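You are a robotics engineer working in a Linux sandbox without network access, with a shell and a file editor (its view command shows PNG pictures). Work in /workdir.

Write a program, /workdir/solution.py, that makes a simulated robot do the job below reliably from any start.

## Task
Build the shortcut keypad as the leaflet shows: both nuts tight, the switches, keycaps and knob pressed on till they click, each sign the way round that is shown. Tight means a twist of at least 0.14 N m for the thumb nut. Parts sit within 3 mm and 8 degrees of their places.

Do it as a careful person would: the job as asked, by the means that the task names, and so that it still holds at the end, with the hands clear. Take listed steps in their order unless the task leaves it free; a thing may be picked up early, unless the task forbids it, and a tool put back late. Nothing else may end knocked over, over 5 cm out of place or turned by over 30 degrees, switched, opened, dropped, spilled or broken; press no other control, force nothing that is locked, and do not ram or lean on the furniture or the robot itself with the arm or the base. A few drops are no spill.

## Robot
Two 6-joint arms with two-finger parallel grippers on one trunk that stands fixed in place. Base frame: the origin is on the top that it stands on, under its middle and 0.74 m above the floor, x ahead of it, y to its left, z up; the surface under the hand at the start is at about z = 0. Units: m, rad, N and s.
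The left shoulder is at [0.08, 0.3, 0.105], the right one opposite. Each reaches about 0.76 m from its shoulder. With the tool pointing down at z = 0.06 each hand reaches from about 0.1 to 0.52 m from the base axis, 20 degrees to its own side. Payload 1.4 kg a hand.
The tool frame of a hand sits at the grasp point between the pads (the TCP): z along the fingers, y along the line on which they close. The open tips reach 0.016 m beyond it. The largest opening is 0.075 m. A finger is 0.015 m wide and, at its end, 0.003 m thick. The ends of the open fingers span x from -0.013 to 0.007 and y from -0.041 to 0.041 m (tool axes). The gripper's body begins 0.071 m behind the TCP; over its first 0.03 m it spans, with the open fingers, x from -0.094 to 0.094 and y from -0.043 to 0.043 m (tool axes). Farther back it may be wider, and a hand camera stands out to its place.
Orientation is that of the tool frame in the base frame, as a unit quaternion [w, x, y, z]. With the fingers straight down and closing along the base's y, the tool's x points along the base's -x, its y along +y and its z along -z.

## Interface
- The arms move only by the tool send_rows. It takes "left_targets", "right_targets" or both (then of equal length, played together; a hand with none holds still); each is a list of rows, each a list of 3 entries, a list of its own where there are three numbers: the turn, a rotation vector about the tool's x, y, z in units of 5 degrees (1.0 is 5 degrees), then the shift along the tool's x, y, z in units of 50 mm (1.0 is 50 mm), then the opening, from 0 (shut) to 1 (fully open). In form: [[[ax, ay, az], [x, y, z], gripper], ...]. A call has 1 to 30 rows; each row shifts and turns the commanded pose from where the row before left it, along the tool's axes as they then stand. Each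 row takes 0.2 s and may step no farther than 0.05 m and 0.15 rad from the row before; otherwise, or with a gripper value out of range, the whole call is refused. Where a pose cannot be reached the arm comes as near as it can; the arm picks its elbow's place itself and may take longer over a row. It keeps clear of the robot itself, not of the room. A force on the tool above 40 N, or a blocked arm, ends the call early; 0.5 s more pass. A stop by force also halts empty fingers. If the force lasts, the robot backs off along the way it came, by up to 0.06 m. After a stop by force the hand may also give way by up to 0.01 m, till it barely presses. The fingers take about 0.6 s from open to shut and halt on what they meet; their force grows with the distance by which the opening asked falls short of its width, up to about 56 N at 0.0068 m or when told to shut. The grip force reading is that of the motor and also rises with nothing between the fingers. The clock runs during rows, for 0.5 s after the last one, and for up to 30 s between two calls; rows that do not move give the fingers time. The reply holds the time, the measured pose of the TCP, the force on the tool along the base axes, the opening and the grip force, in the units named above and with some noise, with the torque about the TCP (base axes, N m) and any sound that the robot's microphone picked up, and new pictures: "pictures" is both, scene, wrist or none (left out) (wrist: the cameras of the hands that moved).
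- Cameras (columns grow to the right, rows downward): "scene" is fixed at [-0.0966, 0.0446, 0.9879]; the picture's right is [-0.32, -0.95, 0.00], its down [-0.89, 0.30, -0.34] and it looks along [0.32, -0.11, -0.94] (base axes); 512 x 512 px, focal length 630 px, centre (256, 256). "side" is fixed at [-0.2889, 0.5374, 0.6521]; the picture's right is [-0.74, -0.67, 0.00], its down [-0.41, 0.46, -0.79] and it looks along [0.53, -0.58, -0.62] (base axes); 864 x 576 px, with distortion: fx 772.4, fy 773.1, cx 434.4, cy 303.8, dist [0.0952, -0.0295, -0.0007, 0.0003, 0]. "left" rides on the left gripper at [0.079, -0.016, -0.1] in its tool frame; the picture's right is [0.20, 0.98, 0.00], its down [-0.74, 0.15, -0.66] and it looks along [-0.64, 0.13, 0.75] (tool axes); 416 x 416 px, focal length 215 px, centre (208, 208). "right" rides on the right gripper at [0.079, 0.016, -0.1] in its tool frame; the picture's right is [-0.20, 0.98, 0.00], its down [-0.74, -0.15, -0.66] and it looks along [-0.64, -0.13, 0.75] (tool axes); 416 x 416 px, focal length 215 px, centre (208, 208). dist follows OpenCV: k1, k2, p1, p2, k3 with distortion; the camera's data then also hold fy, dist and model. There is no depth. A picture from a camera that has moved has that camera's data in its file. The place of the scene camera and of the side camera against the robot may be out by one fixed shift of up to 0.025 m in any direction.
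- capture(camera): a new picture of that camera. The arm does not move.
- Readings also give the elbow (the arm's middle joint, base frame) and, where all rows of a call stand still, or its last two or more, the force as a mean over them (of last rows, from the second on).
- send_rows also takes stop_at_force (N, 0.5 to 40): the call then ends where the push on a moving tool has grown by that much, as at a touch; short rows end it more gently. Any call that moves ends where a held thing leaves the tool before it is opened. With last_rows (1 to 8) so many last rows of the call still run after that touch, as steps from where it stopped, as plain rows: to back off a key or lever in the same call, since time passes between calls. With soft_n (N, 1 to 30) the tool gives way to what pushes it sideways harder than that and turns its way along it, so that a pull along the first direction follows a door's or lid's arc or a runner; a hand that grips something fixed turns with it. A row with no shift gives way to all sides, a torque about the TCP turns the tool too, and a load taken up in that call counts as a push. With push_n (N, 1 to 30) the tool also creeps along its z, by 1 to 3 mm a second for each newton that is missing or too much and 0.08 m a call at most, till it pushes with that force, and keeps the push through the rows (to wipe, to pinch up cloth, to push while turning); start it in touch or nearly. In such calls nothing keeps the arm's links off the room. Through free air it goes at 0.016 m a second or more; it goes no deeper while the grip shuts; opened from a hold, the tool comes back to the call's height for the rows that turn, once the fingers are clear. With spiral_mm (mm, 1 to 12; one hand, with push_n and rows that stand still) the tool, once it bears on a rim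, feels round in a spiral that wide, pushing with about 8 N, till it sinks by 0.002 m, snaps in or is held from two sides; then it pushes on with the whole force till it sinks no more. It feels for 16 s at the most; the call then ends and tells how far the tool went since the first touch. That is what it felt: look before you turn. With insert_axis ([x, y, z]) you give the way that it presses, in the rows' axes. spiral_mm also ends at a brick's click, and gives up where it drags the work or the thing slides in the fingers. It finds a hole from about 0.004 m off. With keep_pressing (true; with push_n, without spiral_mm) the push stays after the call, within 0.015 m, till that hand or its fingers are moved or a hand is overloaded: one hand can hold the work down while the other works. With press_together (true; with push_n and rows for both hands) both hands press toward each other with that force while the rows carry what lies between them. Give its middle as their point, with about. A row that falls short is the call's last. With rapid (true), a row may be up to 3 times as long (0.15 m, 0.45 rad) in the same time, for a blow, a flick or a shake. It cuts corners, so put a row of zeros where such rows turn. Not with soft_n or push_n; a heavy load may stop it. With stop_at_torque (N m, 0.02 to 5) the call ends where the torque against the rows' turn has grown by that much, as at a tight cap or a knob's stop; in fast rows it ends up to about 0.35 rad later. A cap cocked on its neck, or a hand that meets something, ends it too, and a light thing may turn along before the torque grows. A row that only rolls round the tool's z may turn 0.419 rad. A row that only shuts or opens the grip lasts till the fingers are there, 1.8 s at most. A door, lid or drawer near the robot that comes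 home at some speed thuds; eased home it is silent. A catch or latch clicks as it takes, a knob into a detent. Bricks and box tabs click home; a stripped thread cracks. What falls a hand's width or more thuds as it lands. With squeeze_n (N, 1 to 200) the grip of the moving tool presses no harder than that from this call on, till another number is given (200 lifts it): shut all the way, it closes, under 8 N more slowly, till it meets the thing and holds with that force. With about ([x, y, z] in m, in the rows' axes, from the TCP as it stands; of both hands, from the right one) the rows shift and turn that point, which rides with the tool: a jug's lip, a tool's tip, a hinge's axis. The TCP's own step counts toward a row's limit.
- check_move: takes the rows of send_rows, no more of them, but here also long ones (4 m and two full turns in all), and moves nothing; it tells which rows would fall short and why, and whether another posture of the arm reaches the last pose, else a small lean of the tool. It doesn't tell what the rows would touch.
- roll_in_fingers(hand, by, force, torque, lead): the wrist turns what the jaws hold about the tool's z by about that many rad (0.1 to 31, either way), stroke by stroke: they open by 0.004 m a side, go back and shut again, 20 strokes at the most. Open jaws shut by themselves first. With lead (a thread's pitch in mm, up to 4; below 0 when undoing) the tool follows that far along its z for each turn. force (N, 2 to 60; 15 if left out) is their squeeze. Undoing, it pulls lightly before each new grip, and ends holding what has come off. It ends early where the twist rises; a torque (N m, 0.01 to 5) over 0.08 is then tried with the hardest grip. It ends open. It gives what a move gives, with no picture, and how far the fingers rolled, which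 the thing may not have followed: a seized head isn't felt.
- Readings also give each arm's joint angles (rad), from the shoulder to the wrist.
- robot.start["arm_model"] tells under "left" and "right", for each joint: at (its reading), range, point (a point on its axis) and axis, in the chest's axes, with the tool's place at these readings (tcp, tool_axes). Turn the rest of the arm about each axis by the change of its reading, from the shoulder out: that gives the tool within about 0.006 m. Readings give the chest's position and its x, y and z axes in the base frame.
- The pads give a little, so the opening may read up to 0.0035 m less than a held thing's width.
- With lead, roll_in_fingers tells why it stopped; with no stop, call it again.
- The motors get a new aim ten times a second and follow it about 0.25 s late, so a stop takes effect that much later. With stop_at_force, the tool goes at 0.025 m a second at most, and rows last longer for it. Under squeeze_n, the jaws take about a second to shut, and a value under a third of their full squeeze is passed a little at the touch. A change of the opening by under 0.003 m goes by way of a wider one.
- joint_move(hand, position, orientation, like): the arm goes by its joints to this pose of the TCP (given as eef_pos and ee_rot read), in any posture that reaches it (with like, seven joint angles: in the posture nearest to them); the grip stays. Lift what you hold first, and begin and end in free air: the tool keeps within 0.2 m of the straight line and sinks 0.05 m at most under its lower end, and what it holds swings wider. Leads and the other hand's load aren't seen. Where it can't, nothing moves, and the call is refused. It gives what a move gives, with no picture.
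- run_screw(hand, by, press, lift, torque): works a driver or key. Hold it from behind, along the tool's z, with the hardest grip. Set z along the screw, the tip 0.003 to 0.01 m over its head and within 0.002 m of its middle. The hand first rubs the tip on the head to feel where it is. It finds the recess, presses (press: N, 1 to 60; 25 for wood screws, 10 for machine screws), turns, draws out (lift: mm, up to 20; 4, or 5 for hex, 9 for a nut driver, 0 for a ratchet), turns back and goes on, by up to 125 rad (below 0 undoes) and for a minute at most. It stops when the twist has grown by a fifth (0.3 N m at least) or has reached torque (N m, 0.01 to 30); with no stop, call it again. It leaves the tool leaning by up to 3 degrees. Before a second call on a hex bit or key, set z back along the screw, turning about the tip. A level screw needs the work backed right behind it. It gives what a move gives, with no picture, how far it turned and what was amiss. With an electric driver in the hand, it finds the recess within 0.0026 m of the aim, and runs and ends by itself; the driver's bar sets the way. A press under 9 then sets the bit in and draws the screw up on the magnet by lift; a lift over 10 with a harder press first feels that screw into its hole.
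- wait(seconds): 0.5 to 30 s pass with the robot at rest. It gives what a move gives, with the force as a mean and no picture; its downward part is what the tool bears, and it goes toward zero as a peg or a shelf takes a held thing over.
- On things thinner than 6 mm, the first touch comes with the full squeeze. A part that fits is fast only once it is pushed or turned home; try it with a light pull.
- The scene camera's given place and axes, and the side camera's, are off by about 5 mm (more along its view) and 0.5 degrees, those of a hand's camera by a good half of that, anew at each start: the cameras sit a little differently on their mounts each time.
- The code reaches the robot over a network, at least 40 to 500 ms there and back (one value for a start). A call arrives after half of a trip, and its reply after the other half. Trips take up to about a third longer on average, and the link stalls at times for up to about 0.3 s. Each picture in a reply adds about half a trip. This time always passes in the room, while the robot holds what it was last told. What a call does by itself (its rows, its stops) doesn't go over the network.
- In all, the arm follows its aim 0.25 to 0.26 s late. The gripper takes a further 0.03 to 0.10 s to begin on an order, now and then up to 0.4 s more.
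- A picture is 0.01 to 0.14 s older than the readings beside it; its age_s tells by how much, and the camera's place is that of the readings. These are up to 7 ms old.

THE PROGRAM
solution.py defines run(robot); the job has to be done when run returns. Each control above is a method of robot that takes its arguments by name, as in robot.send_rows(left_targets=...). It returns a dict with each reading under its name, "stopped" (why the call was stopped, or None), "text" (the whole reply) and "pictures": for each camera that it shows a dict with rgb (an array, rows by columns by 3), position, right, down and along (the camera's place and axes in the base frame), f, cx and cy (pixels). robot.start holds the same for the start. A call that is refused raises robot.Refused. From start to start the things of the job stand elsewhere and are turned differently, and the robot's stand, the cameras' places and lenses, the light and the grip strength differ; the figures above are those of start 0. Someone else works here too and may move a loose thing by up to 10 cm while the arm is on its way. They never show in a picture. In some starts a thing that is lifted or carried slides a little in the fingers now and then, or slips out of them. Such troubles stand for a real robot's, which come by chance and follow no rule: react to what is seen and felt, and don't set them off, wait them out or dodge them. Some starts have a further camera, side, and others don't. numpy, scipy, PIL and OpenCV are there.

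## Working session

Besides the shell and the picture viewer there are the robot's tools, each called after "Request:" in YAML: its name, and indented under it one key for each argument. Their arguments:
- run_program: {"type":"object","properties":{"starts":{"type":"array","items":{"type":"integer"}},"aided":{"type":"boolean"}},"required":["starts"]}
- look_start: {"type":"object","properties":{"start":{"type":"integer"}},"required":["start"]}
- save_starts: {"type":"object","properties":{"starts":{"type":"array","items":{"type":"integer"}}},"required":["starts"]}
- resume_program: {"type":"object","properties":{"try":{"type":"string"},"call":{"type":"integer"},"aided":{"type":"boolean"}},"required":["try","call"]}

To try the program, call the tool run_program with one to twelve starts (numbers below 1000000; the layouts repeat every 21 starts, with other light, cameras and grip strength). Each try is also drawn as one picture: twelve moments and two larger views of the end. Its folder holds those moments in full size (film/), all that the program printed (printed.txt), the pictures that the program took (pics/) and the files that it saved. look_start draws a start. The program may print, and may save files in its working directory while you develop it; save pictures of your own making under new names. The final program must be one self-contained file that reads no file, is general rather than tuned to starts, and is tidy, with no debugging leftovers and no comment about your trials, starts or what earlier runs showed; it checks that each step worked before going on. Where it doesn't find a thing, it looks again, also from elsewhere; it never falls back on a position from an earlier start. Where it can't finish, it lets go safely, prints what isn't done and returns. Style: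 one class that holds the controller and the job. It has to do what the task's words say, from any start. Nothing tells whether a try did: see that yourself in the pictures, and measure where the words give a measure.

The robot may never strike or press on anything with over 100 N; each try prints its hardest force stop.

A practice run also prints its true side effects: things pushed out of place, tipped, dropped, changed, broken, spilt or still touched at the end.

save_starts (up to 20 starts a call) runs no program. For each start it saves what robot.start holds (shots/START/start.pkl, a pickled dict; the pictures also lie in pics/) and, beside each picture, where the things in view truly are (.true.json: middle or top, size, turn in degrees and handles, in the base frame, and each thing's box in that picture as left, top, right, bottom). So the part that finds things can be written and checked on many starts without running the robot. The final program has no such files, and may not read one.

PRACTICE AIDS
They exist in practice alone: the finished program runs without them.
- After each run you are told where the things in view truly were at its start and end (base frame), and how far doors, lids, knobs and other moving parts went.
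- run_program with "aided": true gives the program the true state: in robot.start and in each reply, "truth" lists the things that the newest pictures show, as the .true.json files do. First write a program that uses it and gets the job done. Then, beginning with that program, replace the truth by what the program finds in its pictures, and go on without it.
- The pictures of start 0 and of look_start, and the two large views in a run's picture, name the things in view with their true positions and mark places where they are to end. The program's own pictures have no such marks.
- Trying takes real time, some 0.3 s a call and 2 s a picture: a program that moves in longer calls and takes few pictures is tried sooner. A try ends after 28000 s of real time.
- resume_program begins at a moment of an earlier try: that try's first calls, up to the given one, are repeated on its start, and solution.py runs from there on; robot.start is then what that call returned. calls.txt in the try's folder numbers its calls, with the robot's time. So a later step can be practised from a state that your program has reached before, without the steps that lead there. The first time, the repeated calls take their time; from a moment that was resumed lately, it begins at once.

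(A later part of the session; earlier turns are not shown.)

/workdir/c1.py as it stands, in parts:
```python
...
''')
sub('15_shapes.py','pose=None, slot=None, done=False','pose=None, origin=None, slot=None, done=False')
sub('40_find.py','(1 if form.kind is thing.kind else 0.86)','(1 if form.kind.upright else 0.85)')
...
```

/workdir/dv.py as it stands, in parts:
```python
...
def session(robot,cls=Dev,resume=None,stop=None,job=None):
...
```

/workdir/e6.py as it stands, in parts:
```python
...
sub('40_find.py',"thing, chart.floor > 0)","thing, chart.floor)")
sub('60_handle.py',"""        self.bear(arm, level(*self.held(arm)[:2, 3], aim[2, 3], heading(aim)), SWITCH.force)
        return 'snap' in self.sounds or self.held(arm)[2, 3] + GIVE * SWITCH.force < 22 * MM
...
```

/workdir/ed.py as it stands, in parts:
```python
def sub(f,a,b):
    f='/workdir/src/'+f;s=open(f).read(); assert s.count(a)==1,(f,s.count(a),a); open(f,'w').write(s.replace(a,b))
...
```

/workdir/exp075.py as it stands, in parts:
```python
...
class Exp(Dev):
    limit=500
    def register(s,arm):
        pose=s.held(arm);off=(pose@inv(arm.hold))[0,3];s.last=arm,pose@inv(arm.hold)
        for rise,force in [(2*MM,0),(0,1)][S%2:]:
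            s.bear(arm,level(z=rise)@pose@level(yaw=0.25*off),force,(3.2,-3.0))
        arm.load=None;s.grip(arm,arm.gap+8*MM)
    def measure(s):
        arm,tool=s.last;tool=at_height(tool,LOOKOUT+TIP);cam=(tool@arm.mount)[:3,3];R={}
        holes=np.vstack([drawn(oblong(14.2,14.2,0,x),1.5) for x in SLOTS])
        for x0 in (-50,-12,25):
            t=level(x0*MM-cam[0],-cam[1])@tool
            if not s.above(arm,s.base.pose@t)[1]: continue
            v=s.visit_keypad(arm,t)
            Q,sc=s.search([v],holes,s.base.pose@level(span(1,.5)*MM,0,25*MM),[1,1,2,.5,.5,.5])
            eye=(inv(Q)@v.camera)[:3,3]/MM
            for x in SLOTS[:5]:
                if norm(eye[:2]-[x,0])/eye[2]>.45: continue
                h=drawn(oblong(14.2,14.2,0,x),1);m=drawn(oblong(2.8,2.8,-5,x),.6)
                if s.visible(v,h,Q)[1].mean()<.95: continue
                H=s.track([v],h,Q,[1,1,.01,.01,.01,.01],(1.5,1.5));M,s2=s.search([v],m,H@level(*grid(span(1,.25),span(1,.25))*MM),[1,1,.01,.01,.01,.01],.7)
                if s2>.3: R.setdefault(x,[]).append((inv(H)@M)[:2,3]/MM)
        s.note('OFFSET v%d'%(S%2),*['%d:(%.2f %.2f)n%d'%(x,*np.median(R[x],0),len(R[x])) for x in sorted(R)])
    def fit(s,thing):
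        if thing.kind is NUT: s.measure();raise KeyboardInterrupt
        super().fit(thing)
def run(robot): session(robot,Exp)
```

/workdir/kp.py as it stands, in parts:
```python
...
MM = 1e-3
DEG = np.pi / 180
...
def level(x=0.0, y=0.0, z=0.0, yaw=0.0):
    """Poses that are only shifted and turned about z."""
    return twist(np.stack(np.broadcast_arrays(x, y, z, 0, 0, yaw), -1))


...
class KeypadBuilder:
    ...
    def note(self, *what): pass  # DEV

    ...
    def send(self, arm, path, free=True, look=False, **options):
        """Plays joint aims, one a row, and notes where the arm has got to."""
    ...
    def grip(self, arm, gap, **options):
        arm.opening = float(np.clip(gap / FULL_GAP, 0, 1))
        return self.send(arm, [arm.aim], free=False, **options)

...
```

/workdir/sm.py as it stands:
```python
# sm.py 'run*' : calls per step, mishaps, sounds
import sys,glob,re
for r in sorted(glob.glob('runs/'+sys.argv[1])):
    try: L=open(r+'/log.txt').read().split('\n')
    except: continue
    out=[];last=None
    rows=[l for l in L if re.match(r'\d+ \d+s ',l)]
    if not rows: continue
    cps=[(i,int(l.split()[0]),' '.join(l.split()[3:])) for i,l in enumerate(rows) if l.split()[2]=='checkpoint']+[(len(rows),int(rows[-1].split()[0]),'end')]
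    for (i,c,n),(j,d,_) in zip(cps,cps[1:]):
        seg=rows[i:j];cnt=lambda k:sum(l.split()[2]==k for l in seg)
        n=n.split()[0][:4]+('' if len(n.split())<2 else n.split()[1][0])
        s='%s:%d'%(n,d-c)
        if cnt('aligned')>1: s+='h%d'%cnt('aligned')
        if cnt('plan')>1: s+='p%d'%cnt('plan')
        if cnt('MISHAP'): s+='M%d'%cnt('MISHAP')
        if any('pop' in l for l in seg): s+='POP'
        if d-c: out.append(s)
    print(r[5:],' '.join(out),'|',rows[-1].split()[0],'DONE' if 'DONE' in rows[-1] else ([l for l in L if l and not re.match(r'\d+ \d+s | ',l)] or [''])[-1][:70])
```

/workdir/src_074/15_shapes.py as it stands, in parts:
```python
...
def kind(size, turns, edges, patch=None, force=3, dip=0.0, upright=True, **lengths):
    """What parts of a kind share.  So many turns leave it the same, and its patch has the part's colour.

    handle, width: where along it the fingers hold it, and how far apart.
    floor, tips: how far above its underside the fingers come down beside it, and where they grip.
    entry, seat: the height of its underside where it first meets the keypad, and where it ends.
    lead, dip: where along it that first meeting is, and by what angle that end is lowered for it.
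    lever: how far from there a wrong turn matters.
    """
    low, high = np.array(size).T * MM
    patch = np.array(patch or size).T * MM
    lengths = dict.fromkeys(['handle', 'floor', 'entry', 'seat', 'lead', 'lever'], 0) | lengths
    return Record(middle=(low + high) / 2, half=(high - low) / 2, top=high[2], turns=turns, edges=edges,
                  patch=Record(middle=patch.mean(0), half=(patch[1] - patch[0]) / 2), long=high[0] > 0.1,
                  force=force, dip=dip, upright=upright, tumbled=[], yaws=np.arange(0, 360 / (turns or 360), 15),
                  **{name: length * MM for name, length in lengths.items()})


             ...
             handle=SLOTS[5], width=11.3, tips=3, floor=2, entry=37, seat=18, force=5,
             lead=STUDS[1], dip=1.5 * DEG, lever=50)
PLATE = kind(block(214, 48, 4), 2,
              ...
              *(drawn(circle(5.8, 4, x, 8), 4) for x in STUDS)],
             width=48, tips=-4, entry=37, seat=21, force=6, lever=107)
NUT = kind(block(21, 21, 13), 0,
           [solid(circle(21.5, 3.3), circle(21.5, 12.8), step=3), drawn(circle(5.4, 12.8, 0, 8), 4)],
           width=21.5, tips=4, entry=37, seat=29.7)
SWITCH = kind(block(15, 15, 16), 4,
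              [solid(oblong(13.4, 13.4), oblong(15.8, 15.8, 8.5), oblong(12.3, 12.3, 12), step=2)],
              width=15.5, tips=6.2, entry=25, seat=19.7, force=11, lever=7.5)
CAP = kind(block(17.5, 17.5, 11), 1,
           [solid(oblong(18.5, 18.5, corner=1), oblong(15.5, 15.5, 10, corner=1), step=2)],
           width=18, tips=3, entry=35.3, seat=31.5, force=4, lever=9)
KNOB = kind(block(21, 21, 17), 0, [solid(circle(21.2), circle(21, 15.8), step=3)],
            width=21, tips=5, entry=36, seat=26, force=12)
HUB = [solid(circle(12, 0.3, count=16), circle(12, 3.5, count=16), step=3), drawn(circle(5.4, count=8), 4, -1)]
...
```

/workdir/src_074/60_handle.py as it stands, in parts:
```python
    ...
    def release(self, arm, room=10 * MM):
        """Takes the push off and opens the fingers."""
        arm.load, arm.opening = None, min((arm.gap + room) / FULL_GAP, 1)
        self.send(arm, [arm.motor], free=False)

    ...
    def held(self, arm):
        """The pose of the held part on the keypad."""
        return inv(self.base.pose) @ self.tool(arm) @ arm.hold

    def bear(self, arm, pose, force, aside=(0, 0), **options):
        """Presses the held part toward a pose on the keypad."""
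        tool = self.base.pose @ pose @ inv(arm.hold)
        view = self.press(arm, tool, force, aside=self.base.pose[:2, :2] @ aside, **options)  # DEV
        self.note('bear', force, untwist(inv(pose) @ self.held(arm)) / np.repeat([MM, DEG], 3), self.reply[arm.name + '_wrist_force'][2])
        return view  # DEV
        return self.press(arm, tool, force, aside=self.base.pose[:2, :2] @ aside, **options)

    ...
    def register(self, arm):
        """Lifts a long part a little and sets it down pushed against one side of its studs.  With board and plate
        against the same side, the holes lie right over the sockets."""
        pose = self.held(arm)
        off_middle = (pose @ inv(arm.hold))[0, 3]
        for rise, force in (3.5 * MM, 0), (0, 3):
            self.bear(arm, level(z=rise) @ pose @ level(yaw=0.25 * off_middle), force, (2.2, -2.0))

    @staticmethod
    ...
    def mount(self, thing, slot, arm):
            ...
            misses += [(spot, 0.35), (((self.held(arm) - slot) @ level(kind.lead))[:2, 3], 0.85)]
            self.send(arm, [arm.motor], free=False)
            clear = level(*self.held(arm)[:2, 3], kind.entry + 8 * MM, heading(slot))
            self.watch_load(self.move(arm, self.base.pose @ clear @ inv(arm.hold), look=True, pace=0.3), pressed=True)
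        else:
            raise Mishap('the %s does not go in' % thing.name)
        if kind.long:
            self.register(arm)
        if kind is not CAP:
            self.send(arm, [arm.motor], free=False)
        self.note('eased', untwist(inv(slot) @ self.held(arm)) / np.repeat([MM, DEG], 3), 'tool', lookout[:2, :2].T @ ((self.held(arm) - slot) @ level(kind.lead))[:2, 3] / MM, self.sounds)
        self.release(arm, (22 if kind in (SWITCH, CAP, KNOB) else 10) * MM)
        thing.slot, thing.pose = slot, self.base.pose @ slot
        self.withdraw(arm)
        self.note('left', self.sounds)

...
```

```bash
cd /workdir; cat > e1.py <<'E'
from ed import *
sub('60_handle.py','''        """Lifts a long part a little and sets it down pushed against one side of its studs.  With board and plate
        against the same side, the holes lie right over the sockets."""
        pose = self.held(arm)
        off_middle = (pose @ inv(arm.hold))[0, 3]
        for rise, force in (3.5 * MM, 0), (0, 3):
            self.bear(arm, level(z=rise) @ pose @ level(yaw=0.25 * off_middle), force, (2.2, -2.0))
''','''        """Lets a long part go while pushing it against one side of its studs.  With board and plate against the
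        same side, the holes lie right over the sockets."""
        pose = self.held(arm)
        off_middle = (pose @ inv(arm.hold))[0, 3]
        self.bear(arm, pose @ level(yaw=0.25 * off_middle), 1, (3, -3))
        arm.load = None
        self.grip(arm, arm.gap + 8 * MM)
''')
sub('60_handle.py','''        if kind is not CAP:
            self.send(arm, [arm.motor], free=False)
        self.note('eased\'''','''        elif kind is not CAP:
            self.send(arm, [arm.motor], free=False)
        self.note('eased\'''')
sub('60_handle.py','''        self.release(arm, (22 if kind in (SWITCH, CAP, KNOB) else 10) * MM)
''','''        self.release(arm, kind.room)
''')
sub('15_shapes.py','''    lever: how far from there a wrong turn matters.
''','''    lever: how far from there a wrong turn matters.
    room: how far the fingers open to leave it there.
''')
sub('15_shapes.py','''dip=1.5 * DEG, lever=50)''','''dip=1.5 * DEG, lever=50, room=4)''')
sub('15_shapes.py','''force=6, lever=107)''','''force=6, lever=107, room=10)''')
sub('15_shapes.py','''entry=37, seat=29.7)''','''entry=37, seat=29.7, room=10)''')
sub('15_shapes.py','''force=11, lever=7.5)''','''force=11, lever=7.5, room=22)''')
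sub('15_shapes.py','''force=4, lever=9)''','''force=4, lever=9, room=22)''')
sub('15_shapes.py','''seat=26, force=12)''','''seat=26, force=12, room=22)''')
E
python e1.py; ./mk.sh; python - <<'E'
s=open('/workdir/exp075.py').read()
a=s.index("    def register");b=s.index("    def measure")
s=s[:a]+"    def register(s,arm):\n        s.last=arm,s.held(arm)@inv(arm.hold);super().register(arm)\n"+s[b:]
s=s.replace("limit=500","limit=1300;seen=()").replace("        if thing.kind is NUT: s.measure();raise KeyboardInterrupt\n","        if thing.name in('first nut','yellow switch') and thing.name not in s.seen: s.seen+=(thing.name,);s.measure()\n").replace("session(robot,Exp)","session(robot,Exp,stop='teal keycap')")
open('/workdir/exp076.py','w').write(s)
E
cat exp076.py | tail -8; cp exp076.py solution.py
```

```text
                if s.visible(v,h,Q)[1].mean()<.95: continue
                H=s.track([v],h,Q,[1,1,.01,.01,.01,.01],(1.5,1.5));M,s2=s.search([v],m,H@level(*grid(span(1,.25),span(1,.25))*MM),[1,1,.01,.01,.01,.01],.7)
                if s2>.3: R.setdefault(x,[]).append((inv(H)@M)[:2,3]/MM)
        s.note('OFFSET v%d'%(S%2),*['%d:(%.2f %.2f)n%d'%(x,*np.median(R[x],0),len(R[x])) for x in sorted(R)])
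    def fit(s,thing):
        if thing.name in('first nut','yellow switch') and thing.name not in s.seen: s.seen+=(thing.name,);s.measure()
        super().fit(thing)
def run(robot): session(robot,Exp,stop='teal keycap')
```

Request:
run_program:
  starts: [211,220,223,224,228,301,303,400]
  aided: true

```text
start 211: the program ran to its end; ended at 1604 s after 861 calls; force stops 0; side effects: none; picture: runs/076_start211/film.png
truly, at the start (base frame, m): keypad base middle [0.118, -0.071, 0.019], turned 93.0 degrees; circuit board middle [0.346, -0.059, 0.019], turned -87.0 degrees; switch plate middle [0.435, -0.059, 0.012], turned -91.0 degrees; thumb nut middle [0.439, 0.083, 0.007], turned -23.0 degrees; thumb nut middle [0.153, 0.262, 0.007], turned 134.0 degrees; red key switch middle [0.228, 0.185, 0.008], turned -138.0 degrees; blue key switch middle [0.187, -0.191, 0.008], turned -149.0 degrees; yellow key switch middle [0.242, -0.004, 0.008], turned 76.0 degrees; green key switch middle [0.333, 0.195, 0.008], turned -159.0 degrees; brown key switch middle [0.384, 0.224, 0.008], turned 126.0 degrees; teal keycap middle [0.031, -0.102, 0.006], turned 130.0 degrees; orange keycap middle [0.441, -0.281, 0.006], turned 76.0 degrees; purple keycap middle [0.195, -0.046, 0.006], turned 128.0 degrees; pink keycap middle [0.242, -0.353, 0.006], turned 48.0 degrees; cream keycap middle [0.286, -0.296, 0.006], turned -52.0 degrees; knurled knob middle [0.227, -0.131, 0.009], turned 48.0 degrees
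truly, at the end (base frame, m): keypad base middle [0.118, -0.071, 0.019], turned 93.0 degrees; circuit board middle [0.111, -0.071, 0.027], turned 93.0 degrees; switch plate middle [0.111, -0.071, 0.023], turned -87.0 degrees; thumb nut middle [0.439, 0.083, 0.007], turned -23.0 degrees; thumb nut middle [0.153, 0.262, 0.007], turned 134.0 degrees; red key switch middle [0.228, 0.185, 0.008], turned -138.0 degrees; blue key switch middle [0.187, -0.191, 0.008], turned -149.0 degrees; yellow key switch middle [0.242, -0.004, 0.008], turned 76.0 degrees; green key switch middle [0.333, 0.195, 0.008], turned -159.0 degrees; brown key switch middle [0.384, 0.224, 0.008], turned 126.0 degrees; teal keycap middle [0.031, -0.102, 0.006], turned 130.0 degrees; orange keycap middle [0.441, -0.281, 0.006], turned 76.0 degrees; purple keycap middle [0.195, -0.046, 0.006], turned 128.0 degrees; pink keycap middle [0.242, -0.353, 0.006], turned 48.0 degrees; cream keycap middle [0.286, -0.296, 0.006], turned -52.0 degrees; knurled knob middle [0.227, -0.131, 0.009], turned 48.0 degrees
Trying again: the keypad is not felt where the first nut belongs
Trying again: the keypad is not felt where the first nut belongs
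Trying again: the keypad is not felt where the first nut belongs
Trying again: the keypad is not felt where the first nut belongs
Trying again: the keypad is not felt where the first nut belongs
Trying again: the keypad is not felt where the first nut belongs
Trying again: the keypad is not felt where the first nut belongs
Trying again: the keypad is not felt where the first nut belongs
Trying again: the keypad is not felt where the first nut belongs
Trying again: the keypad is not felt where the first nut belongs
Trying again: the keypad is not felt where the first nut belongs
Trying again: the keypad is not felt where the first nut belongs
Trying again: the keypad is not felt where the first nut belongs
Trying again: the keypad is not felt where the first nut belongs
Trying again: the keypad is not felt where the first nut belongs
Trying again: the keypad is not felt where the first nut belongs
Trying again: the keypad is not felt where the first nut belongs
Trying again: the keypad is not felt where the first nut belongs
Trying again: the keypad is not felt where the first nut belongs
Trying again: the keypad is not felt where the first nut belongs
Stopped: the first nut could not be fitted
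Not done: first nut, second nut, yellow switch, blue switch, red switch, green switch, brown switch, teal keycap, orange keycap, purple keycap, pink keycap, cream keycap, knob
cpu 83

start 220: the program ran to its end; ended at 1163 s after 732 calls; force stops 0; side effects: none; picture: runs/076_start220/film.png
truly, at the start (base frame, m): keypad base middle [0.246, 0.096, 0.019], turned -91.0 degrees; circuit board middle [0.38, 0.178, 0.017], turned 73.0 degrees; switch plate middle [0.429, 0.093, 0.012], turned -93.0 degrees; thumb nut middle [0.239, 0.367, 0.007], turned -111.0 degrees; thumb nut middle [0.116, 0.243, 0.007], turned 99.0 degrees; red key switch middle [0.231, 0.43, 0.008], turned -119.0 degrees; blue key switch middle [0.3, 0.349, 0.008], turned 20.0 degrees; yellow key switch middle [0.219, 0.242, 0.008], turned 117.0 degrees; green key switch middle [0.151, 0.341, 0.008], turned 16.0 degrees; brown key switch middle [0.27, 0.307, 0.008], turned -2.0 degrees; teal keycap middle [0.195, -0.076, 0.006], turned 63.0 degrees; purple keycap middle [0.078, -0.132, 0.006], turned -36.0 degrees; pink keycap middle [0.321, -0.15, 0.006], turned 155.0 degrees; cream keycap middle [0.277, -0.095, 0.006], turned 152.0 degrees; knurled knob middle [0.351, -0.073, 0.009], turned 125.0 degrees; output transformer middle [0.39, -0.3, 0.022], turned -90.0 degrees
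truly, at the end (base frame, m): keypad base middle [0.244, 0.095, 0.019], turned -91.0 degrees; circuit board middle [0.251, 0.095, 0.027], turned -91.0 degrees; switch plate middle [0.251, 0.095, 0.023], turned -91.0 degrees; thumb nut middle [0.253, 0.19, 0.032], turned -143.0 degrees; thumb nut middle [0.25, 0.0, 0.032], turned 116.0 degrees; red key switch middle [0.252, 0.155, 0.028], turned 179.0 degrees; blue key switch middle [0.252, 0.131, 0.028], turned -1.0 degrees; yellow key switch middle [0.252, 0.107, 0.028], turned -1.0 degrees; green key switch middle [0.251, 0.083, 0.028], turned 89.0 degrees; brown key switch middle [0.251, 0.059, 0.028], turned -1.0 degrees; teal keycap middle [0.195, -0.076, 0.006], turned 63.0 degrees; purple keycap middle [0.078, -0.132, 0.006], turned -36.0 degrees; pink keycap middle [0.321, -0.15, 0.006], turned 155.0 degrees; cream keycap middle [0.277, -0.095, 0.006], turned 152.0 degrees; knurled knob middle [0.351, -0.073, 0.009], turned 125.0 degrees; brass nut middle [0.225, -0.405, 0.007], turned -90.0 degrees
cpu 68

start 223: the program ran to its end; ended at 890 s after 1249 calls; force stops 0; side effects: none; picture: runs/076_start223/film.png
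truly, at the start (base frame, m): keypad base middle [0.157, 0.022, 0.019], turned 89.0 degrees; circuit board middle [0.302, -0.014, 0.019], turned -103.0 degrees; switch plate middle [0.377, -0.05, 0.012], turned -90.0 degrees; thumb nut middle [0.387, 0.142, 0.007], turned 11.0 degrees; thumb nut middle [0.055, 0.135, 0.007], turned 169.0 degrees; red key switch middle [0.165, 0.179, 0.008], turned -162.0 degrees; blue key switch middle [0.098, 0.167, 0.008], turned 20.0 degrees; yellow key switch middle [0.281, 0.263, 0.008], turned -150.0 degrees; green key switch middle [0.302, 0.153, 0.008], turned -16.0 degrees; brown key switch middle [0.12, 0.203, 0.008], turned 39.0 degrees; teal keycap middle [0.32, -0.369, 0.006], turned 68.0 degrees; orange keycap middle [0.151, -0.141, 0.006], turned 44.0 degrees; purple keycap middle [0.302, -0.328, 0.006], turned -105.0 degrees; pink keycap middle [0.051, -0.143, 0.006], turned -61.0 degrees; cream keycap middle [0.112, -0.215, 0.006], turned -58.0 degrees; knurled knob middle [0.388, -0.194, 0.009], turned -119.0 degrees
truly, at the end (base frame, m): keypad base middle [0.157, 0.022, 0.019], turned 89.0 degrees; circuit board middle [0.15, 0.023, 0.027], turned 88.0 degrees; switch plate middle [0.15, 0.023, 0.023], turned -92.0 degrees; thumb nut middle [0.148, -0.073, 0.032], turned -51.0 degrees; thumb nut middle [0.085, 0.23, 0.007], turned 157.0 degrees; red key switch middle [0.165, 0.179, 0.008], turned -162.0 degrees; blue key switch middle [0.098, 0.167, 0.008], turned 20.0 degrees; yellow key switch middle [0.281, 0.263, 0.008], turned -150.0 degrees; green key switch middle [0.302, 0.153, 0.008], turned -16.0 degrees; brown key switch middle [0.12, 0.203, 0.008], turned 39.0 degrees; teal keycap middle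 [0.32, -0.369, 0.006], turned 68.0 degrees; orange keycap middle [0.151, -0.141, 0.006], turned 44.0 degrees; purple keycap middle [0.302, -0.328, 0.006], turned -105.0 degrees; pink keycap middle [0.051, -0.143, 0.006], turned -61.0 degrees; cream keycap middle [0.112, -0.215, 0.006], turned -58.0 degrees; knurled knob middle [0.388, -0.194, 0.009], turned -119.0 degrees
Stopped: no hand can reach the second nut
Not done: second nut, yellow switch, blue switch, red switch, green switch, brown switch, teal keycap, orange keycap, purple keycap, pink keycap, cream keycap, knob
cpu 78

start 224: the program ran to its end; ended at 994 s after 624 calls; force stops 0; side effects: none; picture: runs/076_start224/film.png
truly, at the start (base frame, m): keypad base middle [0.248, 0.005, 0.019], turned -102.0 degrees; circuit board middle [0.347, 0.0, 0.019], turned -90.0 degrees; switch plate middle [0.423, 0.007, 0.012], turned -96.0 degrees; thumb nut middle [0.156, 0.202, 0.007], turned -36.0 degrees; thumb nut middle [0.437, 0.218, 0.007], turned -100.0 degrees; red key switch middle [0.256, 0.208, 0.008], turned -170.0 degrees; blue key switch middle [0.294, 0.177, 0.008], turned 166.0 degrees; yellow key switch middle [0.202, 0.208, 0.008], turned -72.0 degrees; green key switch middle [0.189, 0.278, 0.008], turned 45.0 degrees; brown key switch middle [0.335, 0.205, 0.008], turned -56.0 degrees; teal keycap middle [0.212, -0.237, 0.006], turned -129.0 degrees; orange keycap middle [0.093, -0.115, 0.006], turned -116.0 degrees; purple keycap middle [0.066, -0.023, 0.006], turned -87.0 degrees; pink keycap middle [0.415, -0.181, 0.006], turned 168.0 degrees; cream keycap middle [0.165, -0.146, 0.006], turned 130.0 degrees; knurled knob middle [0.282, -0.205, 0.009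], turned 82.0 degrees
truly, at the end (base frame, m): keypad base middle [0.248, 0.005, 0.019], turned -102.0 degrees; circuit board middle [0.254, 0.003, 0.027], turned -103.0 degrees; switch plate middle [0.254, 0.003, 0.023], turned -103.0 degrees; thumb nut middle [0.234, -0.089, 0.032], turned -77.0 degrees; thumb nut middle [0.275, 0.096, 0.032], turned -142.0 degrees; red key switch middle [0.267, 0.062, 0.028], turned 167.0 degrees; blue key switch middle [0.262, 0.038, 0.028], turned 167.0 degrees; yellow key switch middle [0.257, 0.015, 0.028], turned -102.0 degrees; green key switch middle [0.252, -0.009, 0.028], turned -103.0 degrees; brown key switch middle [0.246, -0.032, 0.028], turned -103.0 degrees; teal keycap middle [0.212, -0.237, 0.006], turned -129.0 degrees; orange keycap middle [0.093, -0.115, 0.006], turned -116.0 degrees; purple keycap middle [0.066, -0.023, 0.006], turned -87.0 degrees; pink keycap middle [0.415, -0.181, 0.006], turned 168.0 degrees; cream keycap middle [0.165, -0.146, 0.006], turned 130.0 degrees; knurled knob middle [0.282, -0.205, 0.009], turned 82.0 degrees
cpu 63

start 228: the program ran to its end; ended at 846 s after 564 calls; force stops 0; side effects: none; picture: runs/076_start228/film.png
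truly, at the start (base frame, m): keypad base middle [0.26, 0.005, 0.019], turned -87.0 degrees; circuit board middle [0.353, 0.008, 0.019], turned -89.0 degrees; switch plate middle [0.421, 0.001, 0.012], turned -88.0 degrees; thumb nut middle [0.229, 0.191, 0.007], turned 140.0 degrees; thumb nut middle [0.151, 0.255, 0.007], turned 61.0 degrees; red key switch middle [0.371, 0.227, 0.008], turned 88.0 degrees; blue key switch middle [0.188, 0.375, 0.008], turned -164.0 degrees; yellow key switch middle [0.131, 0.151, 0.008], turned 130.0 degrees; green key switch middle [0.305, 0.192, 0.008], turned 129.0 degrees; brown key switch middle [0.159, 0.053, 0.008], turned -129.0 degrees; teal keycap middle [0.126, -0.169, 0.006], turned -12.0 degrees; orange keycap middle [0.323, -0.177, 0.006], turned -37.0 degrees; purple keycap middle [0.441, -0.225, 0.006], turned 97.0 degrees; pink keycap middle [0.18, -0.21, 0.006], turned 115.0 degrees; cream keycap middle [0.229, -0.301, 0.006], turned 30.0 degrees; knurled knob middle [0.287, -0.244, 0.009], turned 170.0 degrees
truly, at the end (base frame, m): keypad base middle [0.258, 0.005, 0.019], turned -87.0 degrees; circuit board middle [0.264, 0.005, 0.027], turned -87.0 degrees; switch plate middle [0.264, 0.005, 0.023], turned -87.0 degrees; thumb nut middle [0.26, 0.1, 0.032], turned 102.0 degrees; thumb nut middle [0.27, -0.09, 0.032], turned -117.0 degrees; red key switch middle [0.261, 0.065, 0.028], turned 93.0 degrees; blue key switch middle [0.263, 0.041, 0.028], turned -177.0 degrees; yellow key switch middle [0.264, 0.017, 0.028], turned 93.0 degrees; green key switch middle [0.265, -0.007, 0.028], turned 93.0 degrees; brown key switch middle [0.266, -0.031, 0.028], turned -87.0 degrees; teal keycap middle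 [0.126, -0.169, 0.006], turned -12.0 degrees; purple keycap middle [0.441, -0.225, 0.006], turned 97.0 degrees; pink keycap middle [0.18, -0.21, 0.006], turned 115.0 degrees; cream keycap middle [0.229, -0.301, 0.006], turned 30.0 degrees; knurled knob middle [0.287, -0.244, 0.009], turned 170.0 degrees; scrap tray middle [0.18, 0.675, 0.011], turned -90.0 degrees
cpu 61

start 301: the program ran to its end; ended at 1031 s after 1031 calls; force stops 0; side effects: none; picture: runs/076_start301/film.png
truly, at the start (base frame, m): keypad base middle [0.248, 0.164, 0.019], turned -88.0 degrees; circuit board middle [0.362, 0.27, 0.018], turned 74.0 degrees; switch plate middle [0.424, 0.194, 0.012], turned -97.0 degrees; thumb nut middle [0.11, 0.218, 0.007], turned -30.0 degrees; thumb nut middle [0.165, 0.267, 0.007], turned -56.0 degrees; red key switch middle [0.158, 0.127, 0.008], turned 171.0 degrees; blue key switch middle [0.222, 0.328, 0.008], turned -24.0 degrees; yellow key switch middle [0.398, 0.485, 0.008], turned 75.0 degrees; green key switch middle [0.451, 0.34, 0.008], turned -58.0 degrees; brown key switch middle [0.183, 0.445, 0.008], turned -142.0 degrees; teal keycap middle [0.317, 0.036, 0.006], turned 131.0 degrees; orange keycap middle [0.249, 0.0, 0.006], turned 75.0 degrees; purple keycap middle [0.401, -0.021, 0.006], turned -180.0 degrees; pink keycap middle [0.221, -0.098, 0.006], turned 108.0 degrees; cream keycap middle [0.046, 0.159, 0.006], turned -148.0 degrees; knurled knob middle [0.119, -0.013, 0.009], turned 148.0 degrees
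truly, at the end (base frame, m): keypad base middle [0.247, 0.164, 0.019], turned -89.0 degrees; circuit board middle [0.254, 0.164, 0.027], turned -89.0 degrees; switch plate middle [0.254, 0.164, 0.023], turned -89.0 degrees; thumb nut middle [0.252, 0.259, 0.032], turned 22.0 degrees; thumb nut middle [0.256, 0.069, 0.032], turned -73.0 degrees; red key switch middle [0.253, 0.224, 0.028], turned -89.0 degrees; blue key switch middle [0.254, 0.2, 0.028], turned 1.0 degrees; yellow key switch middle [0.254, 0.176, 0.028], turned 1.0 degrees; green key switch middle [0.254, 0.152, 0.028], turned -89.0 degrees; brown key switch middle [0.255, 0.128, 0.028], turned -179.0 degrees; teal keycap middle [0.317, 0.036, 0.006], turned 131.0 degrees; orange keycap middle [0.249, 0.0, 0.006], turned 75.0 degrees; purple keycap middle [0.401, -0.021, 0.006], turned -180.0 degrees; pink keycap middle [0.221, -0.098, 0.006], turned 108.0 degrees; cream keycap middle [0.046, 0.159, 0.006], turned -148.0 degrees; knurled knob middle [0.119, -0.013, 0.009], turned 148.0 degrees
cpu 71

start 303: the program ran to its end; ended at 848 s after 569 calls; force stops 0; side effects: none; picture: runs/076_start303/film.png
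truly, at the start (base frame, m): keypad base middle [0.239, -0.114, 0.019], turned -91.0 degrees; circuit board middle [0.366, 0.194, 0.009], turned 88.0 degrees; switch plate middle [0.436, -0.097, 0.012], turned -99.0 degrees; thumb nut middle [0.271, 0.144, 0.007], turned 61.0 degrees; thumb nut middle [0.21, 0.037, 0.007], turned 147.0 degrees; red key switch middle [0.13, 0.013, 0.008], turned -80.0 degrees; blue key switch middle [0.282, 0.034, 0.008], turned 146.0 degrees; yellow key switch middle [0.132, -0.058, 0.008], turned -81.0 degrees; green key switch middle [0.196, 0.185, 0.008], turned 50.0 degrees; brown key switch middle [0.152, 0.129, 0.008], turned 8.0 degrees; teal keycap middle [0.388, -0.314, 0.006], turned -107.0 degrees; orange keycap middle [0.15, -0.184, 0.006], turned -102.0 degrees; purple keycap middle [0.172, -0.233, 0.006], turned -76.0 degrees; pink keycap middle [0.166, -0.32, 0.006], turned 54.0 degrees; cream keycap middle [0.295, -0.338, 0.006], turned 145.0 degrees; knurled knob middle [0.338, -0.175, 0.009], turned -53.0 degrees
truly, at the end (base frame, m): keypad base middle [0.239, -0.115, 0.019], turned -91.0 degrees; circuit board middle [0.245, -0.115, 0.027], turned -91.0 degrees; switch plate middle [0.245, -0.115, 0.023], turned -91.0 degrees; thumb nut middle [0.244, -0.21, 0.032], turned 25.0 degrees; thumb nut middle [0.248, -0.02, 0.032], turned 118.0 degrees; red key switch middle [0.247, -0.055, 0.028], turned -91.0 degrees; blue key switch middle [0.246, -0.079, 0.028], turned 179.0 degrees; yellow key switch middle [0.246, -0.103, 0.028], turned -91.0 degrees; green key switch middle [0.245, -0.127, 0.028], turned 179.0 degrees; brown key switch middle [0.245, -0.151, 0.028], turned -91.0 degrees; teal keycap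 middle [0.388, -0.314, 0.006], turned -107.0 degrees; orange keycap middle [0.15, -0.184, 0.006], turned -102.0 degrees; purple keycap middle [0.172, -0.233, 0.006], turned -76.0 degrees; pink keycap middle [0.166, -0.32, 0.006], turned 54.0 degrees; cream keycap middle [0.295, -0.338, 0.006], turned 145.0 degrees; knurled knob middle [0.338, -0.175, 0.009], turned -53.0 degrees
cpu 59

start 400: the program ran to its end; ended at 1159 s after 851 calls; force stops 0; side effects: none; picture: runs/076_start400/film.png
truly, at the start (base frame, m): keypad base middle [0.118, -0.071, 0.019], turned 93.0 degrees; circuit board middle [0.346, -0.059, 0.019], turned -87.0 degrees; switch plate middle [0.435, -0.059, 0.012], turned -91.0 degrees; thumb nut middle [0.439, 0.083, 0.007], turned -23.0 degrees; thumb nut middle [0.153, 0.262, 0.007], turned 134.0 degrees; red key switch middle [0.228, 0.185, 0.008], turned -138.0 degrees; blue key switch middle [0.187, -0.191, 0.008], turned -149.0 degrees; yellow key switch middle [0.242, -0.004, 0.008], turned 76.0 degrees; green key switch middle [0.333, 0.195, 0.008], turned -159.0 degrees; brown key switch middle [0.384, 0.224, 0.008], turned 126.0 degrees; teal keycap middle [0.031, -0.102, 0.006], turned 130.0 degrees; orange keycap middle [0.441, -0.281, 0.006], turned 76.0 degrees; purple keycap middle [0.195, -0.046, 0.006], turned 128.0 degrees; pink keycap middle [0.242, -0.353, 0.006], turned 48.0 degrees; cream keycap middle [0.286, -0.296, 0.006], turned -52.0 degrees; knurled knob middle [0.227, -0.131, 0.009], turned 48.0 degrees
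truly, at the end (base frame, m): keypad base middle [0.118, -0.068, 0.019], turned 92.0 degrees; circuit board middle [0.111, -0.069, 0.027], turned 92.0 degrees; switch plate middle [0.111, -0.069, 0.023], turned -88.0 degrees; thumb nut middle [0.114, -0.163, 0.032], turned 32.0 degrees; thumb nut middle [0.108, 0.027, 0.032], turned -136.0 degrees; red key switch middle [0.113, -0.129, 0.028], turned -178.0 degrees; blue key switch middle [0.112, -0.105, 0.028], turned -178.0 degrees; yellow key switch middle [0.111, -0.081, 0.028], turned 92.0 degrees; green key switch middle [0.111, -0.057, 0.028], turned -178.0 degrees; brown key switch middle [0.11, -0.033, 0.028], turned 92.0 degrees; teal keycap middle [0.031, -0.102, 0.006], turned 130.0 degrees; orange keycap middle [0.441, -0.281, 0.006], turned 76.0 degrees; purple keycap middle [0.195, -0.046, 0.006], turned 128.0 degrees; pink keycap middle [0.242, -0.353, 0.006], turned 48.0 degrees; cream keycap middle [0.286, -0.296, 0.006], turned -52.0 degrees; knurled knob middle [0.227, -0.131, 0.009], turned 48.0 degrees
Trying again: the first nut is not on its stud
cpu 70
```

```bash
cd /workdir; grep -E "OFFSET|MISHAP|Error" runs/076*/log.txt | cut -c10-200; python sm.py '076*'
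```

```text
start211/log.txt:156 330s OFFSET v1 -36:(0.03 0.17)n1 -12:(-0.07 0.20)n1 12:(0.01 0.22)n2 36:(0.07 0.20)n2
start211/log.txt:178 364s MISHAP the keypad is not felt where the first nut belongs [] | z0-13 t0 [439.0 83.0]
start211/log.txt:220 434s MISHAP the keypad is not felt where the first nut belongs [] | z0-13 t0 [439.0 83.0]
start211/log.txt:253 495s MISHAP the keypad is not felt where the first nut belongs [] | z0-13 t0 [439.0 83.0]
start211/log.txt:290 560s MISHAP the keypad is not felt where the first nut belongs [] | z0-13 t0 [439.0 83.0]
start211/log.txt:329 627s MISHAP the keypad is not felt where the first nut belongs [] | z0-13 t0 [439.0 83.0]
start211/log.txt:362 688s MISHAP the keypad is not felt where the first nut belongs [] | z0-13 t0 [439.0 83.0]
start211/log.txt:397 751s MISHAP the keypad is not felt where the first nut belongs [] | z0-13 t0 [439.0 83.0]
start211/log.txt:433 816s MISHAP the keypad is not felt where the first nut belongs [] | z0-13 t0 [439.0 83.0]
start211/log.txt:472 882s MISHAP the keypad is not felt where the first nut belongs [] | z0-13 t0 [439.0 83.0]
start211/log.txt:507 946s MISHAP the keypad is not felt where the first nut belongs [] | z0-13 t0 [439.0 83.0]
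start211/log.txt:543 1011s MISHAP the keypad is not felt where the first nut belongs [] | z0-13 t0 [439.0 83.0]
start211/log.txt:577 1074s MISHAP the keypad is not felt where the first nut belongs [] | z0-13 t0 [439.0 83.0]
start211/log.txt:609 1133s MISHAP the keypad is not felt where the first nut belongs [] | z0-13 t0 [439.0 83.0]
start211/log.txt:644 1197s MISHAP the keypad is not felt where the first nut belongs [] | z0-13 t0 [439.0 83.0]
start211/log.txt:676 1256s MISHAP the keypad is not felt where the first nut belongs [] | z0-13 t0 [439.0 83.0]
start211/log.txt:710 1319s MISHAP the keypad is not felt where the first nut belongs [] | z0-13 t0 [439.0 83.0]
start211/log.txt:743 1381s MISHAP the keypad is not felt where the first nut belongs [] | z0-13 t0 [439.0 83.0]
start211/log.txt:777 1444s MISHAP the keypad is not felt where the first nut belongs [] | z0-13 t0 [439.0 83.0]
start211/log.txt:811 1504s MISHAP the keypad is not felt where the first nut belongs [] | z0-13 t0 [439.0 83.0]
start211/log.txt:845 1567s MISHAP the keypad is not felt where the first nut belongs [] | z0-13 t0 [439.0 83.0]
start220/log.txt:135 295s OFFSET v0 -36:(0.04 0.27)n1 -12:(0.06 0.24)n1 12:(0.05 0.10)n1 36:(0.21 0.13)n2
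start220/log.txt:427 766s OFFSET v0 -36:(-0.03 0.12)n1 -12:(0.01 0.25)n1 12:(0.02 0.13)n1 36:(0.19 0.18)n2
start223/log.txt:137 301s OFFSET v1 -36:(-0.12 0.38)n1 -12:(0.04 0.34)n1 12:(0.08 0.34)n2 36:(0.06 0.25)n2
start224/log.txt:139 274s OFFSET v0 -12:(0.39 -0.07)n1 36:(0.41 -0.09)n1
start224/log.txt:371 660s OFFSET v0 -12:(0.41 -0.07)n1 36:(0.46 -0.19)n1
start228/log.txt:136 260s OFFSET v0 -60:(0.27 -0.18)n1 -12:(-0.08 -0.15)n1
start228/log.txt:406 645s OFFSET v0 -60:(0.34 -0.13)n1 -12:(-0.08 -0.12)n1
start301/log.txt:134 253s OFFSET v1 -36:(-0.02 0.79)n1 -12:(-0.07 0.89)n1 12:(-0.05 0.87)n2 36:(-0.06 0.84)n2
start301/log.txt:734 680s OFFSET v1 -36:(-0.08 0.78)n1 -12:(-0.03 0.79)n1 12:(-0.01 0.79)n2 36:(0.00 0.83)n2
start303/log.txt:156 290s OFFSET v1 -60:(-0.03 0.01)n2 -36:(0.15 0.04)n2 -12:(0.14 0.04)n1 12:(0.09 0.06)n1
start303/log.txt:376 632s OFFSET v1 -60:(-0.00 0.02)n2 -36:(0.15 0.06)n2 -12:(0.15 0.08)n1 12:(0.12 0.07)n1
start400/log.txt:138 268s OFFSET v0 -36:(-0.01 -0.11)n1 -12:(-0.10 0.03)n1 12:(-0.06 0.08)n2 36:(0.11 0.26)n2
start400/log.txt:382 601s MISHAP the first nut is not on its stud [] | z25-38 t0 [114.0 -164.0]
start400/log.txt:648 918s OFFSET v0 -36:(-0.10 -0.05)n1 -12:(-0.14 0.05)n1 12:(-0.06 0.22)n2 36:(0.10 0.22)n2
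076_start211 boar:51h2 plat:37 firsn:711p20M20 | 861 
076_start220 boar:32 plat:33 firsn:111 secon:179p3 yells:128POP blues:31 reds:30 grees:91p2 brows:33 | 732 
076_start223 boar:32 plat:37 firsn:133 secon:985 | 1249 
076_start224 boar:36 plat:34 firsn:117 secon:113 yells:134POP blues:35 reds:29 grees:31 brows:32 | 624 
076_start228 boar:35 plat:32 firsn:113 secon:157p2 yells:38 blues:31 reds:34 grees:30 brows:31 | 564 
076_start301 boar:30 plat:35 firsn:430p2 secon:170h5p2 yells:157p2POP blues:40 reds:35 grees:38 brows:33 | 1031 
076_start303 boar:60p2 plat:28 firsn:111 secon:109 yells:39 blues:34 reds:37 grees:47 brows:42 | 569 
076_start400 boar:34 plat:36 firsn:299M1 secon:209p2 yells:47 blues:30 reds:58p2 grees:41 brows:35 | 851 
```

```bash
cd /workdir; grep -v -E "trim" runs/076_start211/log.txt | sed 's/-0\.0/0/g; s/ 0\.0\b/ 0/g' | awk '$1>=145 && $1<=255' | cut -c1-130
```

```text
145 314s bear 1 [1.2 0 -0.4 0 0 0.1] -1.0
145 314s load 0.64 [0 0 0 0.4 -0.1 0] #23 | z24-31 t2
145 314s ends [-95.3 0.6 26.7 94.7 1.0 26.5] | z24-31 t2
146 316s bear 6 [0.8 0.5 0.8 -0.3 -0.4 0] 6.4
146 316s load 0.61 [0.1 0.3 0.3 3.5 -0.1 0] #24 | z20-26 t2
146 316s ends [-94.5 1.5 21.2 95.5 1.4 22.3] | z20-26 t2
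147 319s bear 1 [1.1 -1.4 0.1 -0.4 -0.2 0.2] -0.60
148 320s eased [7.4 -4.2 2.0 -5.5 -1.9 -0.1] tool [-7.4 -4.2] [] | z21-25 t0
150 323s left [] | z21-25 t0
150 323s checkpoint first nut
152 325s keypad 0.52 [1.1 -0.1 0.5 0.4 -0.3 0] #25
154 327s keypad 0.47 [0.4 0.4 0.4 0 0 0] #26
156 330s keypad 0.43 [0.1 -0.4 0.3 0.2 -0.1 0.1] #27
156 330s OFFSET v1 -36:(0.03 0.17)n1 -12:(07 0.20)n1 12:(0.01 0.22)n2 36:(0.07 0.20)n2
162 339s plan first nut True left True 3.1 0.00 2 10.0 [125.0 -168.1]
165 348s keypad 0.49 [-5.3 -7.3 -0.2 -1.0 0.8 1.8] #28
170 354s descend 8.4 4.0 2.1
173 358s keypad 0.50 [0.3 1.5 0 -0.6 0.8 -0.2] #29
177 362s descend 7.4 4.0 0.50
178 364s MISHAP the keypad is not felt where the first nut belongs [] | z0-13 t0 [439.0 83.0]
192 395s located first nut 0.47 [452.7 71.5 -0.1] 0 | z0-13 t0
197 401s plan first nut True left True 4.7 0.00 2 10.0 [131.5 -173.9]
200 410s keypad 0.49 [0.6 -0.7 -0.1 -0.6 0.8 0.2] #30
212 423s descend 8.0 6.5 2.1
215 427s keypad 0.49 [0.1 1.4 0 -0.7 0.7 -0.2] #31
219 433s descend 7.6 6.5 2.2
220 434s MISHAP the keypad is not felt where the first nut belongs [] | z0-13 t0 [439.0 83.0]
234 465s located first nut 0.48 [452.9 71.9 0] 0 | z0-13 t0
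239 471s plan first nut True left True 4.7 0.00 2 10.0 [131.3 -174.0]
242 480s keypad 0.49 [0.4 -2.0 0 -0.5 0.7 0.3] #32
246 486s descend 7.5 6.5 2.6
249 489s keypad 0.49 [0 1.7 -0.1 -0.6 0.8 -0.1] #33
252 493s descend 7.6 4.0 2.8
253 495s MISHAP the keypad is not felt where the first nut belongs [] | z0-13 t0 [439.0 83.0]
```

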